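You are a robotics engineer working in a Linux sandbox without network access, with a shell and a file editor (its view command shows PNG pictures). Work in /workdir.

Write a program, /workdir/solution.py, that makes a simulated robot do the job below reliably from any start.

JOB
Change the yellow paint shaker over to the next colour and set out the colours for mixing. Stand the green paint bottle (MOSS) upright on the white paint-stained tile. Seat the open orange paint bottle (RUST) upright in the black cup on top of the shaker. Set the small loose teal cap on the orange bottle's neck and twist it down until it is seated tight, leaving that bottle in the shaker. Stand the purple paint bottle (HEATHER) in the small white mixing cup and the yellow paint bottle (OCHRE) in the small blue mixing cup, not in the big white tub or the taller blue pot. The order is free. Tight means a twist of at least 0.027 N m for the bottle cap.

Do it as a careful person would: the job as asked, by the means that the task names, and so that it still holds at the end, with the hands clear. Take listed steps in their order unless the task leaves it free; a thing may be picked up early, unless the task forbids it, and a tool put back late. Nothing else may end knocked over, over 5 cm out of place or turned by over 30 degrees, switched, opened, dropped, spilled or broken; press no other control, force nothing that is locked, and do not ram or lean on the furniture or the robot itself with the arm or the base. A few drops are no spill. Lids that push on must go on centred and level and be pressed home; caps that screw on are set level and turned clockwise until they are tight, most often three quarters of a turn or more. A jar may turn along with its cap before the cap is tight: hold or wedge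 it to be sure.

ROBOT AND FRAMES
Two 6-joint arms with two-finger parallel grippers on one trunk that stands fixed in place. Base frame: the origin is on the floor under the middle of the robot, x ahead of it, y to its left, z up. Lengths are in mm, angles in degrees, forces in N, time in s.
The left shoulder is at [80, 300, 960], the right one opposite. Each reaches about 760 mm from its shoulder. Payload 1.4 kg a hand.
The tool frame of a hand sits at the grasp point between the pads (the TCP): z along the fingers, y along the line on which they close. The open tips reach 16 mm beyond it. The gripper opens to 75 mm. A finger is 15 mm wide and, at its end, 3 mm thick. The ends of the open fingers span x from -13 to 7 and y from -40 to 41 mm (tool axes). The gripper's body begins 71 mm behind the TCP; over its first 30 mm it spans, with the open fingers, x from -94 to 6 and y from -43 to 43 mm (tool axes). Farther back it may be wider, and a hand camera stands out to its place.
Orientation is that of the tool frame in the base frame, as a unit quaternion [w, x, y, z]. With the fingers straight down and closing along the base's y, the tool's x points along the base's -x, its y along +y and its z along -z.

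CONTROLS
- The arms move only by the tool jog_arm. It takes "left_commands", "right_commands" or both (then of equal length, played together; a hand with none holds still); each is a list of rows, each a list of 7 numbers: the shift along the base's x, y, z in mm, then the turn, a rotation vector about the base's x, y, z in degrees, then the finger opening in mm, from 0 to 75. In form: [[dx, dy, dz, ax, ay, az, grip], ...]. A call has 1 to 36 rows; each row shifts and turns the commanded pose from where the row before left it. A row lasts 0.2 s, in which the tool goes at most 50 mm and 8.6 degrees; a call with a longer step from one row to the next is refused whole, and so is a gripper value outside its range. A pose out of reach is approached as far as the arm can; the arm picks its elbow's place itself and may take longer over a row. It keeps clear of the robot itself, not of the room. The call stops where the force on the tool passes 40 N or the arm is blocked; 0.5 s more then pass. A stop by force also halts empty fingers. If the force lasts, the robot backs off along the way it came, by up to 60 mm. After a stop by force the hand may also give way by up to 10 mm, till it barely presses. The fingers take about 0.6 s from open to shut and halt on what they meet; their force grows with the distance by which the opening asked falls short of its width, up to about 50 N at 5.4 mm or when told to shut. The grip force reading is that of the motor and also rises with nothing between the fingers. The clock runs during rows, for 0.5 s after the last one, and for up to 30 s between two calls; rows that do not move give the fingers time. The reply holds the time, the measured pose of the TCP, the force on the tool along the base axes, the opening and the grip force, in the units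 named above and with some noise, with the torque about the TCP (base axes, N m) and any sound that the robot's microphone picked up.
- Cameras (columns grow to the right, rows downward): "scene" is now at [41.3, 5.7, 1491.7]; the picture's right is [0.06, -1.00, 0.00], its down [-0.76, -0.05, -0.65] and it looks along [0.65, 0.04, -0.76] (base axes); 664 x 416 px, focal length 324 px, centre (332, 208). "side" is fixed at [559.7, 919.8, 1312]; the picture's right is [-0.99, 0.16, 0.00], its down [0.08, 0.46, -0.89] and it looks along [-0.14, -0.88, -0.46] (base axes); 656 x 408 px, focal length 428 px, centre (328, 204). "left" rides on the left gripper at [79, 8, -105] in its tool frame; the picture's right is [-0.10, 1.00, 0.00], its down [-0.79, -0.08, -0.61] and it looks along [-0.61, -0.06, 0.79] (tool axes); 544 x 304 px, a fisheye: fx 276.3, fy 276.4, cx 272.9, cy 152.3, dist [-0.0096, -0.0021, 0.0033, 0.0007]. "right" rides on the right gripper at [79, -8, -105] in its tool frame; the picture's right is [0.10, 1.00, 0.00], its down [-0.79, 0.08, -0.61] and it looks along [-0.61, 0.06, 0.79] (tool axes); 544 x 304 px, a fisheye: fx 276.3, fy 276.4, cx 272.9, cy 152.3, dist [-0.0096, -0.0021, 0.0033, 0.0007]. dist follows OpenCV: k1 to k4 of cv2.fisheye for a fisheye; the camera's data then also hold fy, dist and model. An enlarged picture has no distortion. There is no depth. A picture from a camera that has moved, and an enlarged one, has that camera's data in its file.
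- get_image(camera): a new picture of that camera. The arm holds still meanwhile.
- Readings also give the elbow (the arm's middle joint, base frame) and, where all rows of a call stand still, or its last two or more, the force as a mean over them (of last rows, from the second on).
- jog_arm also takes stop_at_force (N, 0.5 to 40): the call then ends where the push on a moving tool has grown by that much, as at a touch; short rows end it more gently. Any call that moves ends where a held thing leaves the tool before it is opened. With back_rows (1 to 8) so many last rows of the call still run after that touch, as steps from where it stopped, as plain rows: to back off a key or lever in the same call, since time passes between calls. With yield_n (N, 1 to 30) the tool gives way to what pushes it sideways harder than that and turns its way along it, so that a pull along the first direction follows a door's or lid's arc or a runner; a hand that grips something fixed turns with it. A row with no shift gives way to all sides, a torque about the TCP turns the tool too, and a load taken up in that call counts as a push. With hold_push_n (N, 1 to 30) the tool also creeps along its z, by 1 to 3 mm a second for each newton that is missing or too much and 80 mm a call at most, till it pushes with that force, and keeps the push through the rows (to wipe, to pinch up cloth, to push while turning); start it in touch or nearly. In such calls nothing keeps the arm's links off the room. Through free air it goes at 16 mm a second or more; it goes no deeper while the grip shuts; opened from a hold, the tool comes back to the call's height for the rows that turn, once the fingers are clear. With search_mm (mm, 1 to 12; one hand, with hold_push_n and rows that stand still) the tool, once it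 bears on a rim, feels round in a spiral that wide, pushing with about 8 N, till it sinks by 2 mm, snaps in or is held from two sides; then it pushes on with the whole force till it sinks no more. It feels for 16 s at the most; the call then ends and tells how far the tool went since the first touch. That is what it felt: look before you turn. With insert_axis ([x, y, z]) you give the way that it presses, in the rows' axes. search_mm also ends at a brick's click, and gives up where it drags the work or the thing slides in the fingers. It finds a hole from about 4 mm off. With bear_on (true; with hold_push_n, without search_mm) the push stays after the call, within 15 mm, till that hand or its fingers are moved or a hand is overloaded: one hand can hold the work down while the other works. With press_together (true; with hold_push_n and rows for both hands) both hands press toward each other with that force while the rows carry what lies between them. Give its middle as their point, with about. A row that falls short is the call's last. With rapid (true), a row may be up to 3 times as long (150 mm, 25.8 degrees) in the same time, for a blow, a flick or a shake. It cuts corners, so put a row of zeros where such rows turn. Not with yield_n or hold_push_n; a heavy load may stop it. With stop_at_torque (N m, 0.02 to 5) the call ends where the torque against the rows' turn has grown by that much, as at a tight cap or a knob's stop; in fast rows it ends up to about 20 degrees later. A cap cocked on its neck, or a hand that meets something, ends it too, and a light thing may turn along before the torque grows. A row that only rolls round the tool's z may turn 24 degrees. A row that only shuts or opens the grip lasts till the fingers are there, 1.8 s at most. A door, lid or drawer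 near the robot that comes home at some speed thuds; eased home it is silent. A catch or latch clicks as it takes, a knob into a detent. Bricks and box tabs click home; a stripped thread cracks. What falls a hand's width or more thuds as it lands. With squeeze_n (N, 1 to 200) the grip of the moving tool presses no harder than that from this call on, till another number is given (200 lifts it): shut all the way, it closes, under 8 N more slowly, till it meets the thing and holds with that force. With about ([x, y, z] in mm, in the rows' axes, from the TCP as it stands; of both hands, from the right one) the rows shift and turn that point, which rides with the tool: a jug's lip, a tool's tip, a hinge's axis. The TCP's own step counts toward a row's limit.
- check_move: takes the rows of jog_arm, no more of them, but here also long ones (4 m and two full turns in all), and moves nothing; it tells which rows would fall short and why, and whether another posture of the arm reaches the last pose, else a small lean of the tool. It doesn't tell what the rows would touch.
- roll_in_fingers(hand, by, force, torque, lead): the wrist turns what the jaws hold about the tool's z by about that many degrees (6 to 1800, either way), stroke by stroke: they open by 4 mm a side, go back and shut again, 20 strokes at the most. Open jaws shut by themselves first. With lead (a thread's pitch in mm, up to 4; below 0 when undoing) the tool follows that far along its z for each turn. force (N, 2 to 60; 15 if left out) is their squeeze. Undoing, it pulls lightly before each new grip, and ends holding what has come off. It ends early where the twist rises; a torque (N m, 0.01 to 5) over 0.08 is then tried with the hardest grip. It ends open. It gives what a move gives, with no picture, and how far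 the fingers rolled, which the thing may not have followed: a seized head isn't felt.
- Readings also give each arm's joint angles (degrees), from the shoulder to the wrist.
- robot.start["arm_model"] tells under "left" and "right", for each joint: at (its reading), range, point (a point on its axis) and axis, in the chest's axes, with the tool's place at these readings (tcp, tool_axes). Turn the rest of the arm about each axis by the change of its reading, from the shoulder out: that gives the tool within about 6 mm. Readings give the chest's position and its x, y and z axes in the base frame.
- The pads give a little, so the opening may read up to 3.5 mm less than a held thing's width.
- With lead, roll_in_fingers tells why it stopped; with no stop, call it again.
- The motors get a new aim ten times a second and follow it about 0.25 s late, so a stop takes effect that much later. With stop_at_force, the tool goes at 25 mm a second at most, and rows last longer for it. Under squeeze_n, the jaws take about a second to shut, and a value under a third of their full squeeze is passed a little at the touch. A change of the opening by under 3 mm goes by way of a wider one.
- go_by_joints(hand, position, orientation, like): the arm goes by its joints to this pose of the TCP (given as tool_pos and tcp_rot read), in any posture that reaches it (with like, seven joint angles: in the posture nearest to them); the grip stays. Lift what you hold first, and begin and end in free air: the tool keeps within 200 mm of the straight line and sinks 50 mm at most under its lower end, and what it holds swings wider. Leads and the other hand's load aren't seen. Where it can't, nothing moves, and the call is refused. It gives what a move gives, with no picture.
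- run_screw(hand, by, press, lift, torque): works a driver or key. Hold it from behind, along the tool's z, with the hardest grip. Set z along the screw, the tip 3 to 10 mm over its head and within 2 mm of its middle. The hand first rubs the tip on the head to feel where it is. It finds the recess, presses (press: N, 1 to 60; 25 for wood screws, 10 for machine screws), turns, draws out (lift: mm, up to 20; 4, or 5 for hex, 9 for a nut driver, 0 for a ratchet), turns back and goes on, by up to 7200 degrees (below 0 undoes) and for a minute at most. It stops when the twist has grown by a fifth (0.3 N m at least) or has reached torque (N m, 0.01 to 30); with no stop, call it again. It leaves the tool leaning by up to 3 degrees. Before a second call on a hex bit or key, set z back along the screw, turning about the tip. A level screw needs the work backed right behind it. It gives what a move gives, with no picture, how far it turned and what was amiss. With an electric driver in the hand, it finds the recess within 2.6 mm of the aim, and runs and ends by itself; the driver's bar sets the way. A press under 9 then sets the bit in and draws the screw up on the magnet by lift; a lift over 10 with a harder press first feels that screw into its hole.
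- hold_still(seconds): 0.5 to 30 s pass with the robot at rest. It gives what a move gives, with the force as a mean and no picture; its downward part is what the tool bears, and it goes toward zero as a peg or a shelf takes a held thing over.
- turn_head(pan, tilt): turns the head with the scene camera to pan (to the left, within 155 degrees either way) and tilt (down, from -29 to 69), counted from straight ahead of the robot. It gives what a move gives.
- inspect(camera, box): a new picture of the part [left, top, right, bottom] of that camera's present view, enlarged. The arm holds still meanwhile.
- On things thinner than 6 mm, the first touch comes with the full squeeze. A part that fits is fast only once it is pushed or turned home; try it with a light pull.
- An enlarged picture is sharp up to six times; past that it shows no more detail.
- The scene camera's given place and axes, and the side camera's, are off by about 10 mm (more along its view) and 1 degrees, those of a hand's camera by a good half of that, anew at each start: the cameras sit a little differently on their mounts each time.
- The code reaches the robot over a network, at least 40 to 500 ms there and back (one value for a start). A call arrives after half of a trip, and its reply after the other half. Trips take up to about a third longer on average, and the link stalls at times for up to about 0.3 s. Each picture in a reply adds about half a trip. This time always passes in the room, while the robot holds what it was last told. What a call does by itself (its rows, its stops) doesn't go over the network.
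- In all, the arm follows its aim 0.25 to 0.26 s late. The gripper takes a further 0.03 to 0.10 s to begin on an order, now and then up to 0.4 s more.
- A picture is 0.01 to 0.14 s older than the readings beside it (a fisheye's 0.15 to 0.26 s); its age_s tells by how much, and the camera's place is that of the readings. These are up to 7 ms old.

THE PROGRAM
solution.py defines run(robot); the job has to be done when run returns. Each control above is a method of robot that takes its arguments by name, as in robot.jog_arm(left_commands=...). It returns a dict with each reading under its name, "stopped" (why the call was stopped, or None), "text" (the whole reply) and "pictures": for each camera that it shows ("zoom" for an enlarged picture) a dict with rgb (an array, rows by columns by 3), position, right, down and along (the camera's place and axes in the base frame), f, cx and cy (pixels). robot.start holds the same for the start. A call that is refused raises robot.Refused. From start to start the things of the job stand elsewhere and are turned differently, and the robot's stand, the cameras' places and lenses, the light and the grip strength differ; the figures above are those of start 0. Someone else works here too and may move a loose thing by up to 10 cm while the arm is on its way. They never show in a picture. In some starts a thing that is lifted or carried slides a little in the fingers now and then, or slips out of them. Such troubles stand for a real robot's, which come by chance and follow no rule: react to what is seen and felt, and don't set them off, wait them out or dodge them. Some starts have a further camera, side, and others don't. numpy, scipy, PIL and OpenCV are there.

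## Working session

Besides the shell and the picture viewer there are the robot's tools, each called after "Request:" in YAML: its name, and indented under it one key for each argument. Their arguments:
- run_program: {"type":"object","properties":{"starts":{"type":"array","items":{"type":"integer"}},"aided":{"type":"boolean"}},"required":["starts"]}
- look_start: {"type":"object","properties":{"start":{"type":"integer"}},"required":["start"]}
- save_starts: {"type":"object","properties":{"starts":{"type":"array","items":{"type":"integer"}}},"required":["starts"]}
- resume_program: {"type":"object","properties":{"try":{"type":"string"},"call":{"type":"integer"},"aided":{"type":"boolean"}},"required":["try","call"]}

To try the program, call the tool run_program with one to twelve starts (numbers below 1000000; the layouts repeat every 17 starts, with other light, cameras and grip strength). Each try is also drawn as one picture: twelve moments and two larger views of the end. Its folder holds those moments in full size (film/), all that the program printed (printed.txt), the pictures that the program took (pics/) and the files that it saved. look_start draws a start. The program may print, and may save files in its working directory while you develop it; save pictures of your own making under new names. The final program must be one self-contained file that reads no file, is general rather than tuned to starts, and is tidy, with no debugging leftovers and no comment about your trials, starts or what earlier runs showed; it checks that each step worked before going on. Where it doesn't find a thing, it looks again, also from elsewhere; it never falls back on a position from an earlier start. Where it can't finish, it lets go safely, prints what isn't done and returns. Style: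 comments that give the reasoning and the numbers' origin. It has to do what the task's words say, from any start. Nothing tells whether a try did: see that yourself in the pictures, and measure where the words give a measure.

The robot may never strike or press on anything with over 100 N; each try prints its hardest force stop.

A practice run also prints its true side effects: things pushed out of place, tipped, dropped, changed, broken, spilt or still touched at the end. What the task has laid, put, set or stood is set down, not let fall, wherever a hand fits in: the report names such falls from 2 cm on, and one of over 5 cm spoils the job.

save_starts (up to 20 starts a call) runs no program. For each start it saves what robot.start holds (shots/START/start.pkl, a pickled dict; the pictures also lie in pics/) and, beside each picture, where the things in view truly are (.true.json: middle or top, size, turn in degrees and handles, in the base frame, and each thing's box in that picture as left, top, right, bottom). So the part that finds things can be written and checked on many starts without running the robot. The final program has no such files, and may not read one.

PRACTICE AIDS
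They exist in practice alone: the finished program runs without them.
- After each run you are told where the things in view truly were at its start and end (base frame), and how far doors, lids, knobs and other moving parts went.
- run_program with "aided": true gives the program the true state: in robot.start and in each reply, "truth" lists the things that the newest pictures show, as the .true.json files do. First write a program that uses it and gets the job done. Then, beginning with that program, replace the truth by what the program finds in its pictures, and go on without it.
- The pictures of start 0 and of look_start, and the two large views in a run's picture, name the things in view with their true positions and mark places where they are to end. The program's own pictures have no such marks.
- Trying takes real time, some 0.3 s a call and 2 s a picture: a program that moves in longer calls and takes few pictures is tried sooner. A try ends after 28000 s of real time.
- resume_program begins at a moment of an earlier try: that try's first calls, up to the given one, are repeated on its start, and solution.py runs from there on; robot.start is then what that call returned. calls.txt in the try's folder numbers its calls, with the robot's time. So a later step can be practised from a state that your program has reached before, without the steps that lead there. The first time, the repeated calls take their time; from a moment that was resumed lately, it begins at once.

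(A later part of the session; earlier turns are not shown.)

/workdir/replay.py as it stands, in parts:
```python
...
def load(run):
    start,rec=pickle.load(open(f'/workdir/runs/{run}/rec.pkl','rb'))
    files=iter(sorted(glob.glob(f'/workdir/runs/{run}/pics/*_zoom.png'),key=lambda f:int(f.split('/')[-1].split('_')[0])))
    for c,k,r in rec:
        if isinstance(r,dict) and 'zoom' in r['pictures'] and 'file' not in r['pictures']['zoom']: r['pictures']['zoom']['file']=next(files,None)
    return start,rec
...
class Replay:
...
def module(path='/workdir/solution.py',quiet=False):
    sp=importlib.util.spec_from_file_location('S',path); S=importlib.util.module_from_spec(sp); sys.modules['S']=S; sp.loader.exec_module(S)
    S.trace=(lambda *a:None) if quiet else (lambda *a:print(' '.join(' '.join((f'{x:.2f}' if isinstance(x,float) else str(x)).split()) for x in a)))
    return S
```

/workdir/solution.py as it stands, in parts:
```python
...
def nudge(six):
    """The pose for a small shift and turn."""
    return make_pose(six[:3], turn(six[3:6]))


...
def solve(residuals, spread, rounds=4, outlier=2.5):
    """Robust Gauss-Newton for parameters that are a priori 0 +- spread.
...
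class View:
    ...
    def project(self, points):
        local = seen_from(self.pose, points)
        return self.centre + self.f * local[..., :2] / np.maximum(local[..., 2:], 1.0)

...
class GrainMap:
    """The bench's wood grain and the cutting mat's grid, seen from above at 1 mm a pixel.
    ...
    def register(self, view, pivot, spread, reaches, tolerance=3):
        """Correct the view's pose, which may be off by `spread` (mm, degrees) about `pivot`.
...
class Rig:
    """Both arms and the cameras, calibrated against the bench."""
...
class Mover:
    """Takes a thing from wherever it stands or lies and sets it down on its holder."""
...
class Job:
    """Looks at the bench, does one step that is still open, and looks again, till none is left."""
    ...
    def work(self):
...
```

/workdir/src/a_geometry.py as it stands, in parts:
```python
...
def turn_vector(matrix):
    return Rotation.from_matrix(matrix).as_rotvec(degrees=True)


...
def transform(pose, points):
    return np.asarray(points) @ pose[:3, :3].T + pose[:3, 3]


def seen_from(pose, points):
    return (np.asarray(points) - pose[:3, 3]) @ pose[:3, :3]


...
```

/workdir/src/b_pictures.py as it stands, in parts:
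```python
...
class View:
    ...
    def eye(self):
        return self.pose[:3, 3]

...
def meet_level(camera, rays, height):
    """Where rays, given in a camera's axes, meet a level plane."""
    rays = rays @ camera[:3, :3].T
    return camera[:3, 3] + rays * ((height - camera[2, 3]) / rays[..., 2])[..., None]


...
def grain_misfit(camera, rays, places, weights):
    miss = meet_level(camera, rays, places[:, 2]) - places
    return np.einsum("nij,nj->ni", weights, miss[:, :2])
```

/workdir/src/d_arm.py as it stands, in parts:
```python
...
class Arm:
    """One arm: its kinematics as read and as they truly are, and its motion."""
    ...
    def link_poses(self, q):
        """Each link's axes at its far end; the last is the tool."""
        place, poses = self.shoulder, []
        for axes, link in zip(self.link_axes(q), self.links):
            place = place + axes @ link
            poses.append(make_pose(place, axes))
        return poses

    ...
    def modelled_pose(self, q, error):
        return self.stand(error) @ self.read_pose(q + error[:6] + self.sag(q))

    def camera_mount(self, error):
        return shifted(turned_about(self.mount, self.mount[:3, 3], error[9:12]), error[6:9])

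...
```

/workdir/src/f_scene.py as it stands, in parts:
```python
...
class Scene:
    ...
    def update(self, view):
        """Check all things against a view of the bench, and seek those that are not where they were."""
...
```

```bash
cd /workdir && ls runs/014_start1 | head; du -sh runs; df -h . | tail -1; cp solution.py old/sol_014.py; python3 - <<'E'
import replay,numpy as np
st,rec=replay.load('014_start1')
for i in list(range(336,372)):
    c,k,r=rec[i-1]
    rows=k.get('left_commands')
    print(i,c,len(rows) if rows else '',rows[-1][6] if rows else '',{a:b for a,b in k.items() if 'commands' not in a},r['left_finger_gap'],r['left_grasp_force'],r['left_force'],r['left_ft_torque'],r['right_grasp_force'],r['right_force'],r['right_ft_torque'],(r['stopped'] or '')[:18])
print(rec[347][2]['text'])
print(rec[347][2]['truth'])
E
grep -h -o "REPLY.*" runs/01[34]*/notes.txt | sort | uniq -c
```

```text
calls.txt
film
film.png
notes.txt
pics
printed.txt
rec.pkl
solution.py
2.3G	runs
/dev/vda        252G  3.8G   78G   5% /
336 jog_arm 1 24.0 {} 23.8 0.1 [0.6, -0.2, 0.1] [0.02, -0.02, 0.0] 21.5 [1.1, -0.2, 0.8] [0.02, 0.05, -0.04] 
337 jog_arm 2 0.0 {'squeeze_n': 15} 16.7 14.9 [2.5, 0.2, -0.5] [-0.03, -0.03, -0.07] 21.5 [-0.4, -0.3, 0.2] [0.0, -0.01, -0.01] 
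338 jog_arm 21 0.0 {'stop_at_torque': 0.08} 16.7 15.1 [2.9, 0.1, 0.2] [0.04, 0.14, -0.03] 21.4 [0.7, -0.4, 0.3] [-0.05, 0.05, 0.05] stopped in row 6 (
339 jog_arm 2 24.0 {'squeeze_n': 200} 23.8 0.1 [1.3, -0.4, 1.0] [-0.01, 0.02, -0.02] 21.7 [0.4, -0.8, 0.2] [-0.05, 0.03, -0.05] 
340 jog_arm 2 24.0 {} 23.8 0.0 [4.9, -1.3, -0.8] [0.03, 0.05, -0.07] 21.3 [-0.1, -0.3, 0.6] [-0.02, -0.01, -0.02] 
341 jog_arm 1 24.0 {} 23.8 0.0 [2.3, 0.1, 2.1] [0.09, 0.14, 0.04] 21.7 [-0.8, 0.1, 0.0] [-0.02, 0.01, -0.03] 
342 jog_arm 1 24.0 {} 23.8 0.1 [0.7, 0.2, 0.5] [0.04, 0.13, 0.06] 21.6 [-0.4, 0.3, 0.3] [0.0, 0.03, -0.01] 
343 jog_arm 1 24.0 {} 23.8 0.0 [1.3, 0.0, 0.3] [0.01, 0.1, 0.02] 22.1 [-0.9, 0.4, -0.1] [0.02, 0.02, -0.02] 
344 jog_arm 1 24.0 {} 23.8 0.1 [3.6, -0.2, -1.3] [-0.02, -0.06, -0.02] 21.9 [-0.6, 0.0, 1.1] [0.03, 0.01, 0.0] 
345 jog_arm 1 24.0 {} 23.8 0.0 [0.6, -0.5, 0.0] [0.03, -0.09, 0.03] 22.2 [-0.5, 0.1, -0.2] [-0.03, 0.02, -0.01] 
346 jog_arm 1 24.0 {} 23.8 0.2 [-4.6, 0.6, -1.0] [0.04, -0.11, 0.06] 21.9 [0.9, -0.5, 0.1] [-0.01, 0.03, -0.02] 
347 jog_arm 2 0.0 {'squeeze_n': 15} 16.7 10.2 [-2.0, 0.1, 0.5] [0.0, -0.09, 0.06] 20.9 [-1.0, -0.5, 0.0] [-0.01, 0.0, 0.01] 
348 jog_arm 21 0.0 {'stop_at_torque': 0.08} 16.7 10.7 [-9.9, -1.9, -0.4] [0.11, -0.04, 0.16] 22.1 [-1.1, 0.2, 0.7] [0.03, -0.04, -0.09] 
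349 jog_arm 2 24.0 {'squeeze_n': 200} 23.8 0.0 [0.2, -0.7, 0.5] [-0.01, 0.04, -0.03] 21.3 [-0.5, -0.6, -0.4] [-0.01, 0.0, 0.01] 
350 jog_arm 10 24.0 {} 23.8 0.0 [4.2, -0.8, 0.4] [-0.01, 0.04, -0.04] 21.8 [-0.5, 0.0, -0.7] [0.0, 0.02, -0.01] 
351 jog_arm 1 24.0 {} 23.8 0.1 [1.8, 0.3, -0.4] [0.01, 0.1, -0.03] 21.7 [0.1, 0.1, -0.2] [0.02, -0.03, 0.0] 
352 jog_arm 2 0.0 {'squeeze_n': 15} 16.7 10.3 [2.7, 0.3, -0.1] [0.03, 0.02, -0.03] 21.9 [-0.1, -0.1, 0.9] [0.0, 0.01, -0.05] 
353 jog_arm 21 0.0 {'stop_at_torque': 0.08} 16.7 11.4 [2.8, -0.6, 0.8] [0.05, 0.11, -0.04] 21.7 [-0.9, -0.3, 1.1] [-0.03, 0.05, 0.01] stopped in row 3 (
354 jog_arm 2 24.0 {'squeeze_n': 200} 23.8 0.1 [2.5, 0.0, 1.0] [0.0, 0.09, 0.02] 22.2 [-0.3, 0.3, 0.2] [-0.04, 0.0, -0.02] 
355 jog_arm 1 24.0 {} 23.8 0.1 [7.0, -1.0, -0.1] [0.04, 0.12, -0.06] 21.7 [2.8, 0.5, -0.5] [-0.03, 0.04, 0.0] 
356 jog_arm 1 24.0 {} 23.8 0.0 [1.0, -0.1, -0.2] [0.02, 0.02, -0.01] 21.7 [0.1, 0.9, 0.1] [0.02, -0.01, -0.03] 
357 jog_arm 2 0.0 {'squeeze_n': 15} 16.7 10.0 [0.0, 0.1, -0.3] [-0.01, -0.01, 0.06] 22.0 [0.2, -1.0, 0.3] [0.03, -0.01, -0.04] 
358 jog_arm 21 0.0 {'stop_at_torque': 0.08} 16.7 11.3 [-6.9, -2.3, -0.4] [0.06, -0.06, 0.12] 21.9 [-1.5, 0.2, 0.4] [0.0, 0.07, -0.07] 
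359 jog_arm 2 24.0 {'squeeze_n': 200} 23.8 0.1 [-0.2, 1.0, 0.4] [0.02, -0.01, -0.01] 21.6 [-0.1, -0.9, 0.7] [-0.03, 0.0, -0.02] 
360 jog_arm 10 24.0 {} 23.8 0.0 [5.0, -0.9, -0.5] [0.01, 0.1, -0.06] 21.8 [0.0, 0.0, -0.6] [-0.01, 0.02, 0.01] 
361 jog_arm 1 24.0 {} 23.8 0.0 [-2.6, 0.9, -2.6] [-0.05, -0.13, -0.06] 21.8 [-0.7, -0.6, -0.9] [0.0, -0.02, -0.01] 
362 jog_arm 1 24.0 {} 23.8 0.1 [-1.4, -0.2, -1.4] [-0.02, -0.05, -0.06] 22.0 [-1.2, 0.0, 0.2] [0.0, 0.01, -0.03] 
363 jog_arm 1 24.0 {} 23.8 0.0 [-5.7, 1.2, -2.3] [-0.01, -0.07, -0.01] 22.3 [-0.6, 0.5, -0.4] [0.03, -0.01, -0.02] 
364 jog_arm 2 0.0 {'squeeze_n': 15} 16.3 9.9 [-3.6, 0.4, 0.6] [-0.06, -0.11, -0.02] 21.9 [-0.4, -0.6, 0.3] [-0.02, 0.01, -0.01] 
365 jog_arm 21 0.0 {'stop_at_torque': 0.08} 16.7 11.3 [-7.0, -2.5, -0.9] [0.06, -0.04, 0.15] 22.2 [-0.8, 0.7, 0.5] [-0.03, 0.01, -0.07] 
366 jog_arm 2 24.0 {'squeeze_n': 200} 23.8 0.2 [-1.1, -0.2, -0.5] [-0.03, -0.01, -0.02] 21.6 [-0.3, 0.2, 0.3] [0.03, -0.04, 0.02] 
367 jog_arm 10 24.0 {} 23.8 0.1 [4.4, 0.0, 1.2] [0.02, 0.04, -0.04] 22.5 [0.1, 0.7, 0.6] [0.0, 0.04, 0.0] 
368 jog_arm 1 24.0 {} 23.8 0.1 [0.7, 0.0, 0.1] [0.02, 0.02, 0.1] 22.4 [-0.1, -0.1, 0.1] [-0.02, 0.03, -0.02] 
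369 jog_arm 1 24.0 {} 23.8 0.1 [2.3, -0.7, 1.0] [0.03, 0.03, -0.03] 22.7 [-1.1, -0.6, 0.1] [-0.01, -0.02, 0.01] 
370 jog_arm 2 0.0 {'squeeze_n': 15} 16.7 10.6 [2.2, -0.4, 0.9] [0.07, 0.04, 0.0] 22.1 [-1.2, -0.1, -0.2] [0.02, -0.03, -0.03] 
371 jog_arm 21 0.0 {'stop_at_torque': 0.08} 16.7 10.8 [1.7, 0.6, 0.5] [0.03, 0.07, -0.07] 22.1 [0.2, 0.0, -0.8] [0.0, 0.12, 0.04] stopped in row 3 (
time_s: 509.0
left_tool_pos: [519.2, 157.7, 931.8]
left_tcp_rot: [0.346, 0.6, 0.654, -0.305]
left_force: [-9.9, -1.9, -0.4]
left_ft_torque: [0.11, -0.04, 0.16]
left_finger_gap: 16.7
left_grasp_force: 10.7
left_joint angles: [4.1, 37.2, 0.0, 74.6, 54.0, 36.4, -73.7]
left_elbow: [239.1, 286.9, 1170.0]
right_tool_pos: [527.9, 133.8, 889.4]
right_tcp_rot: [-0.393, 0.596, -0.514, -0.476]
right_force: [-1.1, 0.2, 0.7]
right_ft_torque: [0.03, -0.04, -0.09]
right_finger_gap: 23.8
right_grasp_force: 22.1
right_joint angles: [30.0, 67.0, 0.0, 47.7, 10.8, 24.3, -31.8]
right_elbow: [287.8, -168.9, 1063.0]
left joints allow a turn about the tool's z of: [40.0, -200.0]
chest position: [-0.0, -0.1, 960.0]
chest axes: [[1.0, 0.0, 0.0], [0.0, 1.0, 0.0], [0.0, 0.0, 1.0]]
head pan, tilt: [0.0, 50.0]
[{'name': 'paint bottle', 'centre': [437.0, 449.0, 841.0], 'size': [25.0, 25.0, 69.0], 'yaw': -47.0, 'tilt': 0, 'foot_top_z': [807.0, 876.0]}, {'name': 'palette tile', 'centre': [436.0, 447.0, 803.0], 'size': [100.0, 100.0, 7.0], 'yaw': 161.0, 'tilt': 0, 'foot_top_z': [800.0, 807.0]}, {'name': 'paint bottle', 'centre': [521.0, 151.0, 900.0], 'size': [25.0, 25.0, 69.0], 'yaw': -65.0, 'tilt': 0, 'foot_top_z': [866.0, 935.0]}, {'name': 'paint shaker cup', 'top': [520.0, 150.0, 866.0], 'size': [30.0, 30.0], 'yaw': -90.0}, {'name': 'paint bottle', 'centre': [480.0, -400.0, 834.0], 'size': [25.0, 25.0, 69.0], 'yaw': -90.0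, 'tilt': 0, 'foot_top_z': [800.0, 869.0]}, {'name': 'mixing cup', 'centre': [563.0, -339.0, 821.0], 'size': [48.0, 47.0, 42.0], 'yaw': 23.0, 'tilt': 0, 'foot_top_z': [800.0, 842.0]}, {'name': 'paint bottle', 'centre': [480.0, -260.0, 834.0], 'size': [25.0, 25.0, 69.0], 'yaw': -90.0, 'tilt': 0, 'foot_top_z': [800.0, 869.0]}, {'name': 'mixing cup', 'centre': [517.0, -118.0, 821.0], 'size': [48.0, 47.0, 42.0], 'yaw': 35.0, 'tilt': 0, 'foot_top_z': [800.0, 842.0]}, {'name': 'bottle cap', 'centre': [521.0, 151.0, 929.0], 'size': [18.0, 18.0, 22.0], 'yaw': -94.0, 'tilt': 0, 'foot_top_z': [917.0, 940.0]}, {'name': 'shaker cup', 'centre': [520.0, 150.0, 865.0], 'moves': 'slides', 'axis': [0.0, 0.0, -1.0], 'now': -0.0, 'shut_open': [0.0, 4.0]}, {'name': 'paint shaker', 'centre': [520.0, 150.0, 828.0], 'size': [100.0, 100.0, 56.0], 'yaw': -90.0, 'tilt': 0, 'foot_top_z': [800.0, 856.0]}, {'name': 'flat paintbrush', 'centre': [755.0, 210.0, 806.0], 'size': [190.0, 12.0, 10.0], 'yaw': 86.0, 'tilt': 1, 'foot_top_z': [800.0, 813.0]}, {'name': 'bottle cap', 'centre': [437.0, 449.0, 870.0], 'size': [18.0, 18.0, 22.0], 'yaw': -47.0, 'tilt': 0, 'foot_top_z': [858.0, 881.0]}, {'name': 'left-hand brick wing wall', 'centre': [695.0, 376.0, 806.0], 'size': [56.0, 136.0, 9.0], 'yaw': -87.0, 'tilt': 0, 'foot_top_z': [802.0, 811.0]}, {'name': 'rinse jar', 'centre': [860.0, 30.0, 842.0], 'size': [70.0, 70.0, 84.0], 'yaw': -90.0, 'tilt': 0, 'foot_top_z': [800.0, 884.0]}, {'name': 'right-hand brick wing wall', 'centre': [690.0, 446.0, 806.0], 'size': [56.0, 136.0, 9.0], 'yaw': -93.0, 'tilt': 0, 'foot_top_z': [802.0, 811.0]}]
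```

```bash
cd /workdir && cat > t_data.py <<'E'
# true hand camera poses (map corrected by the truth) for all wide hand pictures of a run
import replay,sys,os,numpy as np,pickle
os.environ['OMP_NUM_THREADS']='1'
def one(run):
    S=replay.module(f'/workdir/runs/{run}/solution.py',quiet=True); os.chdir('/tmp')
    R=replay.Replay(run); job=S.Job(R); rig=job.rig; shots=[]
    hp=S.Rig.hand_picture
    def hook(self,arm,box):
        v=hp(self,arm,box)
        if box is S.Rig.WIDE_BOX: shots.append((arm.side,arm.angles.copy(),arm.slack.copy(),arm.aim.copy(),v,arm.load is not None,R.i))
        return v
    S.Rig.hand_picture=hook
    fe=S.Rig.fit_errors; keep={}
    def fit(self,sh,tips): keep['tips']={a.side:t for a,t in tips.items()}; return fe(self,sh,tips)
    S.Rig.fit_errors=fit
    lk=S.Job.look
    def look(self,sv):
        lk(self,sv)
        if 'sv' not in keep: keep['sv']=sv; keep['mid']=[t.middle for t in self.scene.things]
    S.Job.look=look
    ms=S.Mover.make_safe
    if run in ('014_start3','014_start6'): R.stop={'014_start3':389,'014_start6':371}[run]
    try: job.work()
    except replay.Done: pass
    T={}
    for c,k,r in R.rec[:47]:
        for x in r.get('truth',[]):
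            if x['name'] in ('paint bottle','bottle cap','mixing cup','palette tile','paint shaker'): T[tuple(x['centre'])]=1
    T=np.array(list(T)); sv=keep['sv']; mid=np.array(keep['mid'])
    d=np.linalg.norm((mid[:,None]-T)*[1,1,5],axis=2); ok=d.min(1)<30; tr=T[d.argmin(1)][ok]; mid=mid[ok]; tr[:,2]=mid[:,2]
    px=sv.project(mid); mine=sv.pose
    def res(x): sv.pose=sv.told@S.nudge(x); return (sv.project(tr)-px).ravel()/0.7
    x,sd=S.solve(res,[10,10,20,1,1,1],6); print(run,x,sd,res(x).std(),rig.head_error)
    M=S.GrainMap(sv); out=[]
    for side,q,sl,aim,v,load,i in shots:
        m=M.register(v,v.eye,(20,5),(30,8,3))
        if m: out.append(dict(side=side,q=q,slack=sl,aim=aim,cam=v.pose,told=v.told,m=m,load=load,i=i))
    arms={a.side:dict(links=a.links,shoulder=a.shoulder,mount=a.mount,error=a.error,outward=a.outward) for a in rig.arms}
    pickle.dump(dict(shots=out,arms=arms,tips=keep['tips'],head=sv.pose,told=sv.told,x=x,px=px,tr=tr,f=sv.f,c=sv.centre),open(f'/workdir/runs/{run}/arm.pkl','wb'))
    print(len(out),len(shots))
for r in sys.argv[1:]: one(r)
E
export OMP_NUM_THREADS=1 OPENBLAS_NUM_THREADS=1
(python3 t_data.py 013_start0 013_start9 014_start1 014_start2 > /tmp/a.log 2>&1 &  python3 t_data.py 014_start3 014_start4 014_start5 014_start6 > /tmp/b.log 2>&1; wait); grep -v Setback /tmp/a.log /tmp/b.log -h
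```

```text
The cap turned by 401 degrees and then held against 0.08 N m.
013_start0 [-2.38  8.94 10.01  0.07  0.93  0.32] [1.5  2.42 0.45 0.17 0.09 0.03] 0.36038152443140686 [-1.46 10.36 10.58 -0.12  0.29 -0.5 ]
28 28
The cap turned by 411 degrees and then held against 0.08 N m.
013_start9 [-0.71 -4.08 -1.98 -0.68  0.03  1.36] [2.17 4.42 0.73 0.32 0.14 0.04] 0.35956389088905727 [ -6.44 -13.39   4.49  -1.08   0.12   1.21]
29 29
The cap turned by 562 degrees and then held against 0.08 N m.
014_start1 [ -5.93  -3.24 -12.46  -0.36  -0.29   0.33] [1.84 4.1  0.63 0.29 0.11 0.03] 0.6715761397980085 [ -7.73  -2.4  -10.88  -0.4   -0.96  -0.77]
45 45
The cap turned by 401 degrees and then held against 0.08 N m.
014_start2 [ 9.73 -0.99  9.39  0.97  0.31  1.03] [1.79 4.03 0.62 0.29 0.11 0.03] 0.3531674991212061 [ 8.08 -0.17  7.4   0.78  0.8   1.5 ]
35 36
The cap turned by 369 degrees and then held against 0.08 N m.
014_start3 [-4.07  0.82 16.21  0.25  0.2  -0.4 ] [1.78 2.12 0.46 0.15 0.11 0.03] 0.4818688360197194 [-3.02 -1.59 20.45  0.18 -0.76 -1.64]
46 46
The cap turned by 362 degrees and then held against 0.08 N m.
014_start4 [-1.76 -6.38 -5.05 -0.18  0.17 -0.08] [1.62 3.88 0.58 0.27 0.1  0.03] 0.44751202317545863 [ -0.96   2.44 -12.28  -0.3   -0.18  -0.57]
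43 44
The cap turned by 403 degrees and then held against 0.08 N m.
014_start5 [ -8.16 -12.1    5.91   0.21   0.81   0.78] [2.09 2.76 0.54 0.19 0.13 0.04] 0.811138814900161 [-2.7  -8.81  3.11  0.01 -0.47 -0.49]
36 38
The cap turned by 391 degrees and then held against 0.08 N m.
014_start6 [  6.03  -2.05 -10.6   -0.22   0.92   0.62] [2.45 3.46 0.66 0.24 0.15 0.04] 0.6321923000939043 [ 11.88   1.4  -17.57  -0.29   0.9    1.  ]
50 50
```

```bash
cd /workdir && cat > t_model.py <<'E'
import replay,sys,os,numpy as np,pickle,glob
S=replay.module('/workdir/old/sol_014.py',quiet=True); inv=np.linalg.inv
np.set_printoptions(precision=2,suppress=True,linewidth=200)
def six(P): return np.r_[P[:3,3],S.turn_vector(P[:3,:3])]
D=[]; RUNS=[]
for ri,f in enumerate(sorted(glob.glob('runs/*/arm.pkl'))):
    d=pickle.load(open(f,'rb')); arms={}
    for s,a in d['arms'].items(): A=S.Arm.__new__(S.Arm); vars(A).update(a); arms[s]=A
    H=d['head']
    def proj(x): l=S.seen_from(H@S.nudge(x),d['tr']); return ((d['c']+d['f']*l[:,:2]/l[:,2:])-d['px']).ravel()/0.7
    JH=np.array([proj(e*1e-3)-proj(e*0) for e in np.eye(6)]).T/1e-3
    tp={}
    for s,A in arms.items():
        def tip(e): l=S.transform(inv(A.camera_mount(e)),S.Rig.FINGERTIP*[[1,-1,1],[1,1,1]]); return (l[:,:2]/l[:,2:]-d['tips'][s]).ravel()/0.0015
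        J=np.array([tip(A.error+e*1e-3)-tip(A.error) for e in np.eye(18)]).T/1e-3; tp[s]=(tip(A.error)-J@A.error,J)
    RUNS.append(dict(JH=JH,x=d['x'],rH=proj(np.zeros(6)),tp=tp,name=f))
    for sh in d['shots']:
        A=arms[sh['side']]; C=sh['cam']; rays,pl,w=sh['m']; q=sh['q']+sh['slack']
        g=lambda c,p:S.grain_misfit(c,rays,p,w).ravel(); g0=g(C,pl)
        Jc=np.array([g(C@S.nudge(e*1e-3),pl)-g0 for e in np.eye(6)]).T/1e-3
        hr=S.seen_from(H,pl); Jh=np.array([g(C,S.meet_level(H@S.nudge(e*1e-3),hr,pl[:,2]))-g0 for e in np.eye(6)]).T/1e-3
        cov=inv(Jc.T@Jc); dH=-cov@Jc.T@Jh
        W=np.linalg.cholesky(inv(4*cov+np.diag([0.3]*3+[0.05]*3)**2)).T
        e0=A.error.copy(); e0[12:]=0
        m=lambda e:six(inv(C)@A.modelled_pose(q,e)@A.camera_mount(e))
        J=np.array([m(e0+e*1e-3)-m(e0) for e in np.eye(18)]).T/1e-3
        LP=A.link_poses(q+e0[:6]); tipl=S.seen_from(C,A.modelled_pose(q,e0)[:3,3])
        Tt=np.c_[np.eye(3),np.radians(1)*np.cross(np.eye(3),tipl).T]
        D.append(dict(run=ri,side=sh['side'],q=q,e0=e0,r=m(e0)-J@e0,J=J,dH=-dH,W=W,LP=LP,sh=A.shoulder,C=C,T=C[:3,:3]@Tt,slack=sh['slack'],i=sh['i'],load=sh['load'],out=A.outward,lag=sh['aim']-sh['q']))
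pickle.dump((D,RUNS),open('armfit.pkl','wb'))
E
python3 t_model.py; cat > t_model2.py <<'E'
import pickle,numpy as np
np.set_printoptions(precision=2,suppress=True,linewidth=200)
D,RUNS=pickle.load(open('armfit.pkl','rb')); NR=len(RUNS)
SP=np.r_[2,1,0.4,2.5,2.5,2.5,6,6,8,.5,.5,.5,1,1.5,2,.3,1,.1]
def fit(glob=[],per=[],sp=SP,show=False,name=''):
    # glob/per: lists of (function(d)->6-vector column, prior sd)
    na=18+len(per); n=NR*(6+2*na)+len(glob); rows=[];rhs=[];full=[]
    off=lambda r,s:r*(6+2*na)+6+na*(s=='right')
    for d in D:
        A=np.zeros((6,n)); h=d['run']*(6+2*na); A[:,h:h+6]=d['dH']; o=off(d['run'],d['side']); A[:,o:o+18]=d['J']
        for k,(f,_) in enumerate(per): A[:,o+18+k]=f(d)
        for k,(f,_) in enumerate(glob): A[:,n-len(glob)+k]=f(d)
        full.append(A); rows.append(d['W']@A); rhs.append(d['W']@d['r'])
    m=6*len(D)
    pr=np.r_[np.tile(np.r_[10,10,20,1,1,1,sp,[s for _,s in per],sp,[s for _,s in per]],NR),[s for _,s in glob]]; p0=np.zeros(n)
    for r,R in enumerate(RUNS):
        h=r*(6+2*na); A=np.zeros((len(R['JH']),n)); A[:,h:h+6]=R['JH']; rows.append(A); rhs.append(R['rH']); p0[h:h+6]=R['x']
        for s,(t,J) in R['tp'].items(): A=np.zeros((4,n)); A[:,off(r,s):off(r,s)+18]=J; rows.append(A); rhs.append(t)
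    A=np.vstack(rows)*pr; b=np.concatenate(rhs); w=np.ones(len(b))
    for it in range(3):
        N=(A.T*w)@A+np.eye(n); y=-np.linalg.solve(N,(A.T*w)@b+p0/pr); res=A@y+b; w=1/(1+(res/3)**2)
    x=y*pr; ev=(9*np.log(1+(res/3)**2)).sum()+((y+p0/pr)**2).sum()+np.linalg.slogdet(N)[1]
    tip=np.array([d['T']@(F@x+d['r']) for d,F in zip(D,full)]); sd=np.sqrt(np.diag(np.linalg.inv(N)))*pr
    print(f'{name:28s} ev {ev:.0f} rms {res[:m].std():.2f} tip',tip.std(0),x[n-len(glob):],'+-',sd[n-len(glob):])
    if show:
        for r in range(NR):
            for s in ('left','right'): print(r,s[0],x[off(r,s):off(r,s)+na])
    return x,tip
def joint(j,f): return lambda d:d['J'][:,j]*f(d)
def rad(d,k):
    v=d['LP'][k][:3,3]-d['sh']; return v@d['LP'][0][:3,0]/300
if __name__=='__main__':
    fit(name='base',show=True)
    S0=SP.copy(); S0[12:]=0.01; S0[2]=1
    fit(sp=S0,name='no stand')
    G=[(joint(1,lambda d:rad(d,1)),3),(joint(1,lambda d:rad(d,2)-rad(d,1)),3),(joint(1,lambda d:rad(d,5)-rad(d,2)),3),(joint(2,lambda d:rad(d,2)-rad(d,1)),3),(joint(2,lambda d:rad(d,5)-rad(d,2)),3),(joint(3,lambda d:rad(d,5)-rad(d,2)),3)]
    fit(G,name='sag'); fit(G,sp=S0,name='sag no stand')
    for j in range(6): fit(G,[(joint(j,lambda d:(d['q'][j]-[0,30,70,60,90,0][j])/100),1)],sp=S0,name=f'scale{j}')
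E
python3 t_model2.py
```

```text
base                         ev 5770 rms 1.39 tip [0.35 0.34 0.5 ] [] +- []
0 l [-0.45  0.39 -0.26  2.44 -1.4   2.72 -1.25 -2.33  0.3   0.09  0.1  -0.64  7.64  3.44 -3.06  0.07 -0.44  0.  ]
0 r [ 0.34  0.53  0.22 -1.21  0.54  3.39  1.08  1.75 -2.7   0.55  0.16 -0.41 -2.88 -3.34 -0.95  0.07 -0.88  0.  ]
1 l [-0.    0.82  0.4  -2.65  0.31 -1.04  1.71 -0.87 -6.13  0.28 -0.31  0.25 -7.05 -1.35 -0.18  0.03 -1.21  0.  ]
1 r [-0.47  0.73  0.29 -1.52 -1.63  1.54  5.36  0.67 -7.99  0.06  0.03 -0.23 -3.95 -2.57 -1.39 -0.2  -1.19 -0.  ]
2 l [-0.38  0.86  0.14  1.81 -1.12 -1.59 10.95  6.48 -4.03 -0.27 -0.4   0.6   6.91  0.3  -0.59  0.31 -0.95  0.  ]
2 r [ 0.57  1.12 -0.04 -1.97  1.43  0.35 -8.81  5.46  2.15  0.48 -0.2  -0.08 -7.39 -0.49  0.86  0.01 -1.22  0.  ]
3 l [-0.24  0.6   0.13 -0.29 -1.03  1.62  0.5  -1.48  0.89  0.25  0.27  0.4  -0.92  3.07  0.12  0.11 -0.8   0.  ]
3 r [-0.29  0.86  0.64  1.29 -1.12  0.1  -0.34 -0.84  4.99  0.12  0.19 -0.05  7.21 -2.24  1.2  -0.17 -1.   -0.  ]
4 l [-0.99  1.17  0.25  1.13 -1.95  4.17 -2.05 -4.5  -7.07  0.72 -0.03  0.43  5.14  2.65  0.43  0.29 -1.19  0.  ]
4 r [ -0.02   0.38   0.11  -3.65  -0.99  -1.25   1.37  -3.3  -11.    -0.39   0.23   0.22 -13.27  -2.55   1.61  -0.14  -0.59  -0.  ]
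5 l [-0.32  1.   -0.11  3.74 -0.37  1.94  2.04 -0.1  -1.94  0.25 -0.16 -0.72 13.4   0.6  -2.51 -0.16 -0.86  0.  ]
5 r [ 0.68  1.23  0.36  1.18  1.7  -1.98  5.23 -1.97 -2.06 -0.44 -0.22 -0.36  6.45  0.28  0.04  0.15 -1.28  0.  ]
6 l [-0.73  0.89  0.16  3.34 -2.24  1.66 -6.72 -4.4   8.98 -0.55 -0.2  -0.37 12.09  2.86 -1.85  0.25 -0.88  0.  ]
6 r [ 1.67  0.83 -0.45 -0.76  4.17  5.58 -0.31 -9.37 -8.07  0.52 -0.7   0.22 -4.49 -3.42  1.42  0.23 -0.43  0.  ]
7 l [ 0.31  0.64  0.56 -0.13  1.27  1.1  -3.25 -1.62  9.4  -0.14 -0.4   0.14  1.82 -0.26  1.01 -0.08 -0.9  -0.  ]
7 r [ 0.6   0.6  -0.22  2.75  1.85 -4.1   0.85 -4.22 -2.54  0.04  0.09 -0.45  9.08  3.52 -1.74 -0.3  -0.51  0.  ]
no stand                     ev 12343 rms 3.41 tip [1.03 1.25 1.15] [] +- []
sag                          ev 5395 rms 1.26 tip [0.36 0.34 0.41] [ 0.34  0.25 -0.06  0.16  0.3  -0.19] +- [0.02 0.12 0.05 0.11 0.08 0.05]
sag no stand                 ev 11946 rms 3.28 tip [0.99 1.25 1.07] [ 0.38  0.86 -0.42 -0.07  0.66 -0.14] +- [0.02 0.12 0.05 0.11 0.09 0.06]
scale0                       ev 11528 rms 3.21 tip [0.79 0.78 1.14] [ 0.4   0.76 -0.35 -0.    0.61 -0.15] +- [0.02 0.12 0.05 0.11 0.09 0.06]
scale1                       ev 11897 rms 3.28 tip [1.   1.3  0.96] [ 0.12  0.83 -0.47 -0.13  0.65 -0.11] +- [0.15 0.12 0.05 0.11 0.09 0.06]
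scale2                       ev 11836 rms 3.24 tip [0.9  1.31 0.93] [ 0.23  0.7  -0.47 -0.57  0.85 -0.21] +- [0.03 0.12 0.05 0.12 0.09 0.06]
scale3                       ev 11953 rms 3.27 tip [0.99 1.27 1.06] [ 0.37  0.67 -0.37 -0.39  0.56  0.24] +- [0.02 0.12 0.05 0.12 0.09 0.07]
scale4                       ev 11862 rms 3.31 tip [0.97 1.29 1.09] [ 0.38  0.77 -0.38  0.03  0.6  -0.15] +- [0.02 0.12 0.05 0.11 0.09 0.06]
scale5                       ev 11983 rms 3.27 tip [0.99 1.25 1.08] [ 0.39  0.83 -0.41 -0.04  0.65 -0.14] +- [0.02 0.12 0.05 0.11 0.09 0.06]
```

```bash
cd /workdir && python3 - <<'E'
s=open('t_model2.py').read()
s=s.replace("def fit(glob=[],per=[],sp=SP,show=False,name=''):","def fit(glob=[],per=[],sp=SP,show=False,name='',base=(10,10,.01,.01,.01,2)):")
s=s.replace("(6+2*na)","(12+2*na)").replace("+6+na*(s","+12+na*(s").replace("np.r_[10,10,20,1,1,1,sp","np.r_[10,10,20,1,1,1,base,sp")
s=s.replace("A[:,o:o+18]=d['J']\n","A[:,o:o+18]=d['J']; A[:,h+6:h+9]=d['J'][:,12:15]; A[:,h+9:h+12]=d['J'][:,15:18]+d['J'][:,12:15]@np.cross(np.eye(3),d['sh']-[0,0,960]).T*np.radians(1)\n")
s=s.replace("            for s in ('left','right'): print","            print('base',x[r*(12+2*na):r*(12+2*na)+12])\n            for s in ('left','right'): print")
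s=s[:s.index("if __name__")]
open('t_model2.py','w').write(s)
E
cat > /tmp/q.py <<'E'
import sys; sys.path.insert(0,'/workdir')
from t_model2 import *
G=[(joint(1,lambda d:rad(d,1)),3),(joint(1,lambda d:rad(d,2)-rad(d,1)),3),(joint(1,lambda d:rad(d,5)-rad(d,2)),3),(joint(2,lambda d:rad(d,2)-rad(d,1)),3),(joint(2,lambda d:rad(d,5)-rad(d,2)),3),(joint(3,lambda d:rad(d,5)-rad(d,2)),3)]
S0=SP.copy(); S0[12:]=0.01; S0[2]=1
fit(name='base'); fit(G,name='sag'); fit(G,sp=S0,name='sag no stand')
B=(10,10,5,1,1,2)
fit(sp=S0,name='common stand',base=B)
fit(G,sp=S0,name='sag common stand',base=B,show=True)
fit(G,name='sag both stand',base=B)
E
python3 /tmp/q.py
```

```text
base                         ev 4731 rms 1.37 tip [0.35 0.32 0.5 ] [] +- []
sag                          ev 4323 rms 1.23 tip [0.36 0.31 0.4 ] [ 0.35  0.21 -0.01  0.19  0.17 -0.1 ] +- [0.02 0.12 0.05 0.11 0.08 0.05]
sag no stand                 ev 8272 rms 2.50 tip [0.61 0.5  0.73] [ 0.4   0.57 -0.38  0.13  0.38  0.13] +- [0.02 0.12 0.05 0.11 0.08 0.05]
common stand                 ev 5888 rms 1.72 tip [0.56 0.44 0.63] [] +- []
sag common stand             ev 5339 rms 1.55 tip [0.56 0.42 0.48] [ 0.39  0.54 -0.08  0.04  0.23 -0.06] +- [0.02 0.14 0.05 0.13 0.08 0.05]
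base [-1.26 -3.23  1.35 -0.24  0.08 -0.01  2.72  4.05 -6.42  0.01 -0.58 -1.37]
0 l [-1.81 -0.54 -0.11  2.65 -1.39  2.59 -1.32 -2.12  0.2   0.16  0.13 -0.67  0.    0.   -0.   -0.    0.    0.  ]
0 r [ 1.2  -0.31 -0.98 -0.08  0.66  2.91  0.97  1.27 -2.66  0.33  0.13 -0.32 -0.   -0.    0.    0.   -0.    0.  ]
base [-2.05 -6.45  0.93 -0.47  0.13 -0.01 -7.49 -2.85 -1.2  -0.06 -1.17  0.36]
1 l [ 0.26  0.26  0.17 -2.55  0.39 -1.15  1.53 -0.85 -5.93  0.3  -0.29  0.22 -0.    0.    0.    0.   -0.   -0.  ]
1 r [-0.8   0.13  0.57 -1.86 -1.53  1.46  5.21  0.65 -7.73  0.05  0.03 -0.22 -0.   -0.   -0.   -0.01  0.   -0.  ]
base [-2.97 -1.14  0.19 -0.08  0.19 -0.03 -0.99  2.98 -1.41  0.12 -1.04 -1.57]
2 l [-1.75  0.25  0.32  1.7  -1.02 -1.51 10.94  6.56 -3.2  -0.32 -0.38  0.7   0.   -0.   -0.    0.01  0.01  0.  ]
2 r [ 2.    0.34 -0.4  -1.63  1.55  0.23 -9.06  5.45  2.02  0.45 -0.18 -0.05 -0.    0.    0.   -0.01 -0.01  0.  ]
base [-1.96 -2.41  1.21 -0.19  0.13 -0.02  3.44 -0.89 -2.24 -0.02 -0.89  0.9 ]
3 l [ 0.46 -0.05  0.05 -0.11 -0.92  1.36  0.34 -1.3   0.91  0.35  0.31  0.31 -0.    0.   -0.    0.    0.   -0.  ]
3 r [-1.28 -0.11  0.52  1.65 -0.95 -0.17 -0.38 -1.06  4.94 -0.    0.19  0.05  0.   -0.    0.   -0.   -0.   -0.  ]
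base [-1.15 -1.33  0.49 -0.1   0.07 -0.01 -4.98  4.42 -2.21  0.11 -1.01 -1.97]
4 l [-2.85  0.26  0.25  1.28 -1.79  3.96 -2.09 -4.4  -6.75  0.77 -0.05  0.37  0.    0.   -0.    0.02 -0.01  0.  ]
4 r [  1.62   0.05  -0.26  -3.32  -0.8   -1.92   0.86  -3.09 -11.71  -0.51   0.34   0.68  -0.    -0.     0.    -0.02   0.01   0.  ]
base [-0.95 -1.99 -0.42 -0.13  0.06 -0.01 11.9   2.08 -3.68 -0.07 -1.01 -0.76]
5 l [-1.    0.17  0.2   3.72 -0.46  1.91  2.29 -0.27 -1.57  0.24 -0.17 -0.81  0.   -0.   -0.   -0.01  0.01  0.  ]
5 r [ 1.39 -0.02  0.38  1.45  1.62 -1.88  5.13 -2.08 -2.34 -0.47 -0.21 -0.37 -0.    0.    0.    0.02 -0.01  0.  ]
base [ 2.73 -2.25  0.55 -0.16 -0.17  0.03  5.36  4.91 -3.95  0.22 -0.71 -1.97]
6 l [-2.54 -0.3   0.65  3.29 -2.18  1.44 -6.62 -4.36  9.65 -0.47 -0.25 -0.49  0.    0.   -0.    0.   -0.01  0.  ]
6 r [ 3.17  0.14 -0.96 -0.14  4.26  4.85 -0.73 -9.44 -9.25  0.29 -0.49  0.83 -0.   -0.    0.    0.01  0.01  0.  ]
base [ 3.1  -2.96 -3.17 -0.17 -0.2   0.02  6.34  0.14  0.82 -0.16 -0.75  0.78]
7 l [ 1.22 -0.2   0.61 -0.1   1.33  1.22 -3.48 -1.85  9.48 -0.24 -0.38  0.16 -0.   -0.    0.    0.01 -0.01 -0.  ]
7 r [ 0.1   0.05  0.7   1.94  1.85 -3.48  0.81 -4.42 -1.45  0.2   0.14 -0.89  0.    0.   -0.   -0.01  0.01  0.  ]
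sag both stand               ev 4365 rms 1.23 tip [0.36 0.31 0.4 ] [ 0.35  0.25 -0.02  0.16  0.18 -0.11] +- [0.02 0.12 0.05 0.11 0.08 0.05]
```

```bash
cd /workdir && cat >> t_model2.py <<'E'
def predict(glob=[],vals=[],sp=SP,mean=np.zeros(18),name='',online=False,per=[]):
    T=[];Z=[]; na=18+len(per); n=6+2*na
    for r,R in enumerate(RUNS):
        ds=[d for d in D if d['run']==r]; F=[];b=[]
        # the truth frame differs from mine by a level shift and turn: free parameters
        for d in ds:
            A=np.zeros((6,n+6)); A[:,:6]=d['dH']; o=6+na*(d['side']=='right'); A[:,o:o+18]=d['J']
            for k,(f,_) in enumerate(per): A[:,o+18+k]=f(d)
            A[:,n:n+3]=d['J'][:,12:15]; A[:,n+3:]=d['J'][:,15:18]+d['J'][:,12:15]@np.cross(np.eye(3),d['sh']-[0,0,960]).T*np.radians(1)
            F.append(A); b.append(d['r']+d['J']@mean+sum(f(d)*v for (f,_),v in zip(glob,vals)))
        pp=[s for _,s in per]; pr=np.r_[10,10,20,1,1,1,sp,pp,sp,pp,10,10,.01,.01,.01,2]; p0=np.r_[R['x'],np.zeros(n)]
        def sol(ks):
            rows=[ds[k]['W']@F[k] for k in ks]; rhs=[ds[k]['W']@b[k] for k in ks]
            for s,(t,J) in R['tp'].items(): A=np.zeros((4,n+6)); o=6+na*(s=='right'); A[:,o:o+18]=J; rows.append(A); rhs.append(t+J@mean)
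            A=np.vstack(rows)*pr; bb=np.concatenate(rhs); return -np.linalg.solve(A.T@A+np.eye(n+6),A.T@bb+p0/pr)*pr
        cal=[k for k,d in enumerate(ds) if d['i']<=ds[0]['i']+32]; x=sol(cal)
        for k,d in enumerate(ds):
            if k not in cal and d['LP'][5][2,3]<975:
                if online: x=sol(range(k))
                T.append(d['T']@(F[k]@x+b[k])); Z.append(d['LP'][5][2,3])
    T=np.array(T); Z=np.array(Z); print(f'{name:22s}',len(T),'mean',T.mean(0),'rms',np.sqrt((T**2).mean(0)),'max',np.abs(T).max(0),'low rms',np.sqrt((T[Z<890]**2).mean(0)))
E
cat > /tmp/q.py <<'E'
import sys; sys.path.insert(0,'/workdir')
from t_model2 import *
predict(name='now'); predict(name='now online',online=True)
M=np.zeros(18); M[16]=-0.9
S1=SP.copy(); S1[16]=0.3; S1[12:15]=[5,3,2]
predict(sp=S1,mean=M,name='pitch mean')
G=[(joint(1,lambda d:rad(d,1)),3),(joint(1,lambda d:rad(d,2)-rad(d,1)),3),(joint(2,lambda d:rad(d,2)-rad(d,1)),3),(joint(2,lambda d:rad(d,5)-rad(d,2)),3),(joint(3,lambda d:rad(d,5)-rad(d,2)),3),(lambda d:d['J'][:,16],2)]
x,t=fit(G,sp=S1,name='sag'); predict(G,x[-len(G):],sp=S1,name='sag'); predict(G,x[-len(G):],sp=S1,name='sag online',online=True)
def link(k,ax): return lambda d:np.r_[d['C'][:3,:3].T@d['LP'][k][:3,ax],0,0,0]
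C={'upperlen':link(1,2),'forelen':link(2,0),'forez':link(2,2),'basex':link(0,0),'wristz':link(3,2),'wristx':link(3,0),
 'ymean':lambda d:d['J'][:,13]*d['out'],'zmean':lambda d:d['J'][:,14],'rollmean':lambda d:d['J'][:,15]*d['out'],
 'standsag_y':lambda d:d['J'][:,16]*(d['LP'][2][0,3]-d['sh'][0])/300,'standsag_x':lambda d:d['J'][:,15]*(d['LP'][2][1,3]-d['sh'][1])/300,
 'leansag':joint(4,lambda d:np.sin(np.radians(d['q'][4]-90))),'rollsag':joint(5,lambda d:d['LP'][5][2,1]*d['out'])}
for j in range(6):
    C[f'scale{j}']=joint(j,lambda d,j=j:(d['q'][j]-[0,30,70,60,90,0][j])/100); C[f'play{j}']=joint(j,lambda d,j=j:d['slack'][j]); C[f'lag{j}']=joint(j,lambda d,j=j:d['lag'][j])
for k,f in C.items(): fit(G+[(f,2)],sp=S1,name=k)
E
python3 /tmp/q.py | sed 's/ +- \[.* \([0-9.]* *\)\]/ +-\1/' | cut -c1-150
```

```text
now                    152 mean [-0.12 -0.02 -0.18] rms [0.86 0.43 0.7 ] max [3.16 1.31 2.12] low rms [1.05 0.44 0.78]
now online             152 mean [-0.11 -0.03  0.01] rms [0.41 0.34 0.56] max [3.06 1.12 1.89] low rms [0.41 0.32 0.57]
pitch mean             152 mean [-0.1  -0.02 -0.13] rms [0.85 0.43 0.66] max [3.2  1.29 2.04] low rms [1.04 0.44 0.74]
sag                          ev 4270 rms 1.23 tip [0.36 0.31 0.4 ] [ 0.35  0.2   0.2   0.16 -0.1  -0.89] +-0.08
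sag                    152 mean [-0.3  -0.01  0.1 ] rms [0.91 0.44 0.6 ] max [3.42 1.33 2.69] low rms [1.09 0.46 0.76]
sag online             152 mean [-0.08 -0.02  0.05] rms [0.44 0.34 0.46] max [3.5  1.2  1.63] low rms [0.4  0.32 0.53]
upperlen                     ev 4257 rms 1.23 tip [0.35 0.31 0.4 ] [ 0.37  0.24  0.18  0.14 -0.08 -0.89 -0.56] +-0.12
forelen                      ev 4273 rms 1.23 tip [0.36 0.31 0.4 ] [ 0.35  0.18  0.18  0.19 -0.14 -0.9  -0.19] +-
forez                        ev 4269 rms 1.23 tip [0.36 0.31 0.39] [ 0.35  0.28  0.08  0.18 -0.13 -0.9  -0.75] +-0.32
basex                        ev 4270 rms 1.23 tip [0.36 0.31 0.4 ] [ 0.33  0.27  0.15  0.17 -0.11 -0.9  -0.43] +-0.17
wristz                       ev 4274 rms 1.23 tip [0.36 0.31 0.4 ] [ 0.35  0.23  0.18  0.14 -0.09 -0.89  0.17] +-0.14
wristx                       ev 4274 rms 1.23 tip [0.36 0.31 0.4 ] [ 0.34  0.22  0.19  0.1  -0.04 -0.9  -0.22] +-0.16
ymean                        ev 4270 rms 1.23 tip [0.36 0.31 0.4 ] [ 0.35  0.2   0.2   0.16 -0.1  -0.89  1.  ] +-0.71
zmean                        ev 4270 rms 1.23 tip [0.36 0.31 0.4 ] [ 0.35  0.23  0.17  0.16 -0.1  -0.9  -0.79] +-0.51
rollmean                     ev 4276 rms 1.23 tip [0.36 0.31 0.4 ] [ 0.35  0.2   0.2   0.16 -0.1  -0.89  0.05] +-0.08
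standsag_y                   ev 4278 rms 1.23 tip [0.36 0.31 0.4 ] [ 0.37  0.22  0.2   0.16 -0.1  -0.87 -0.02] +-0.03
standsag_x                   ev 4279 rms 1.23 tip [0.36 0.31 0.4 ] [ 0.35  0.2   0.2   0.16 -0.1  -0.9   0.01] +-0.03
leansag                      ev 4259 rms 1.22 tip [0.36 0.31 0.4 ] [ 0.35  0.2   0.19  0.14 -0.05 -0.9  -0.16] +-0.03
rollsag                      ev 4272 rms 1.23 tip [0.36 0.31 0.4 ] [ 0.35  0.2   0.2   0.16 -0.1  -0.89 -0.28] +-0.14
scale0                       ev 4279 rms 1.23 tip [0.36 0.31 0.4 ] [ 0.36  0.19  0.21  0.16 -0.1  -0.89  0.01] +-0.02
play0                        ev 4269 rms 1.23 tip [0.36 0.3  0.4 ] [ 0.35  0.19  0.21  0.16 -0.1  -0.89  0.07] +-0.02
lag0                         ev 4266 rms 1.23 tip [0.36 0.3  0.4 ] [ 0.35  0.2   0.2   0.15 -0.1  -0.89 -0.05] +-0.01
scale1                       ev 4274 rms 1.23 tip [0.36 0.31 0.4 ] [ 0.42  0.19  0.21  0.16 -0.1  -0.89 -0.09] +-0.33
play1                        ev 4273 rms 1.23 tip [0.36 0.31 0.4 ] [ 0.35  0.19  0.21  0.14 -0.09 -0.89 -0.18] +-0.09
lag1                         ev 4196 rms 1.20 tip [0.35 0.31 0.36] [ 0.41  0.17  0.14  0.23 -0.13 -0.89 -0.04] +-
scale2                       ev 4260 rms 1.22 tip [0.35 0.31 0.39] [ 0.26 -0.02  0.18  0.19 -0.09 -0.89 -0.14] +-0.03
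play2                        ev 4261 rms 1.23 tip [0.35 0.31 0.39] [ 0.35  0.22  0.2   0.13 -0.1  -0.89  1.6 ] +-0.42
lag2                         ev 4278 rms 1.23 tip [0.36 0.31 0.39] [ 0.36  0.19  0.18  0.15 -0.1  -0.89  0.01] +-
scale3                       ev 4270 rms 1.23 tip [0.36 0.31 0.39] [ 0.34  0.06  0.19  0.16  0.02 -0.89  0.11] +-0.04
play3                        ev 4260 rms 1.24 tip [0.36 0.31 0.4 ] [ 0.35  0.19  0.2   0.15 -0.1  -0.89 -0.88] +-0.22
lag3                         ev 4281 rms 1.23 tip [0.36 0.31 0.4 ] [ 0.35  0.2   0.2   0.16 -0.11 -0.89 -0.01] +-0.01
scale4                       ev 4258 rms 1.22 tip [0.36 0.31 0.4 ] [ 0.35  0.2   0.19  0.14 -0.05 -0.9  -0.27] +-0.06
play4                        ev 4276 rms 1.23 tip [0.36 0.31 0.4 ] [ 0.35  0.2   0.2   0.16 -0.1  -0.89  0.08] +-
lag4                         ev 4259 rms 1.22 tip [0.35 0.31 0.4 ] [ 0.35  0.2   0.19  0.15 -0.08 -0.89 -0.06] +-0.01
scale5                       ev 4259 rms 1.22 tip [0.35 0.31 0.4 ] [ 0.35  0.2   0.2   0.17 -0.1  -0.89 -0.07] +-0.01
play5                        ev 4270 rms 1.23 tip [0.36 0.31 0.4 ] [ 0.35  0.2   0.2   0.16 -0.1  -0.89 -0.33] +-0.13
lag5                         ev 4254 rms 1.22 tip [0.36 0.31 0.4 ] [ 0.35  0.19  0.2   0.17 -0.11 -0.9  -0.06] +-0.01
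```

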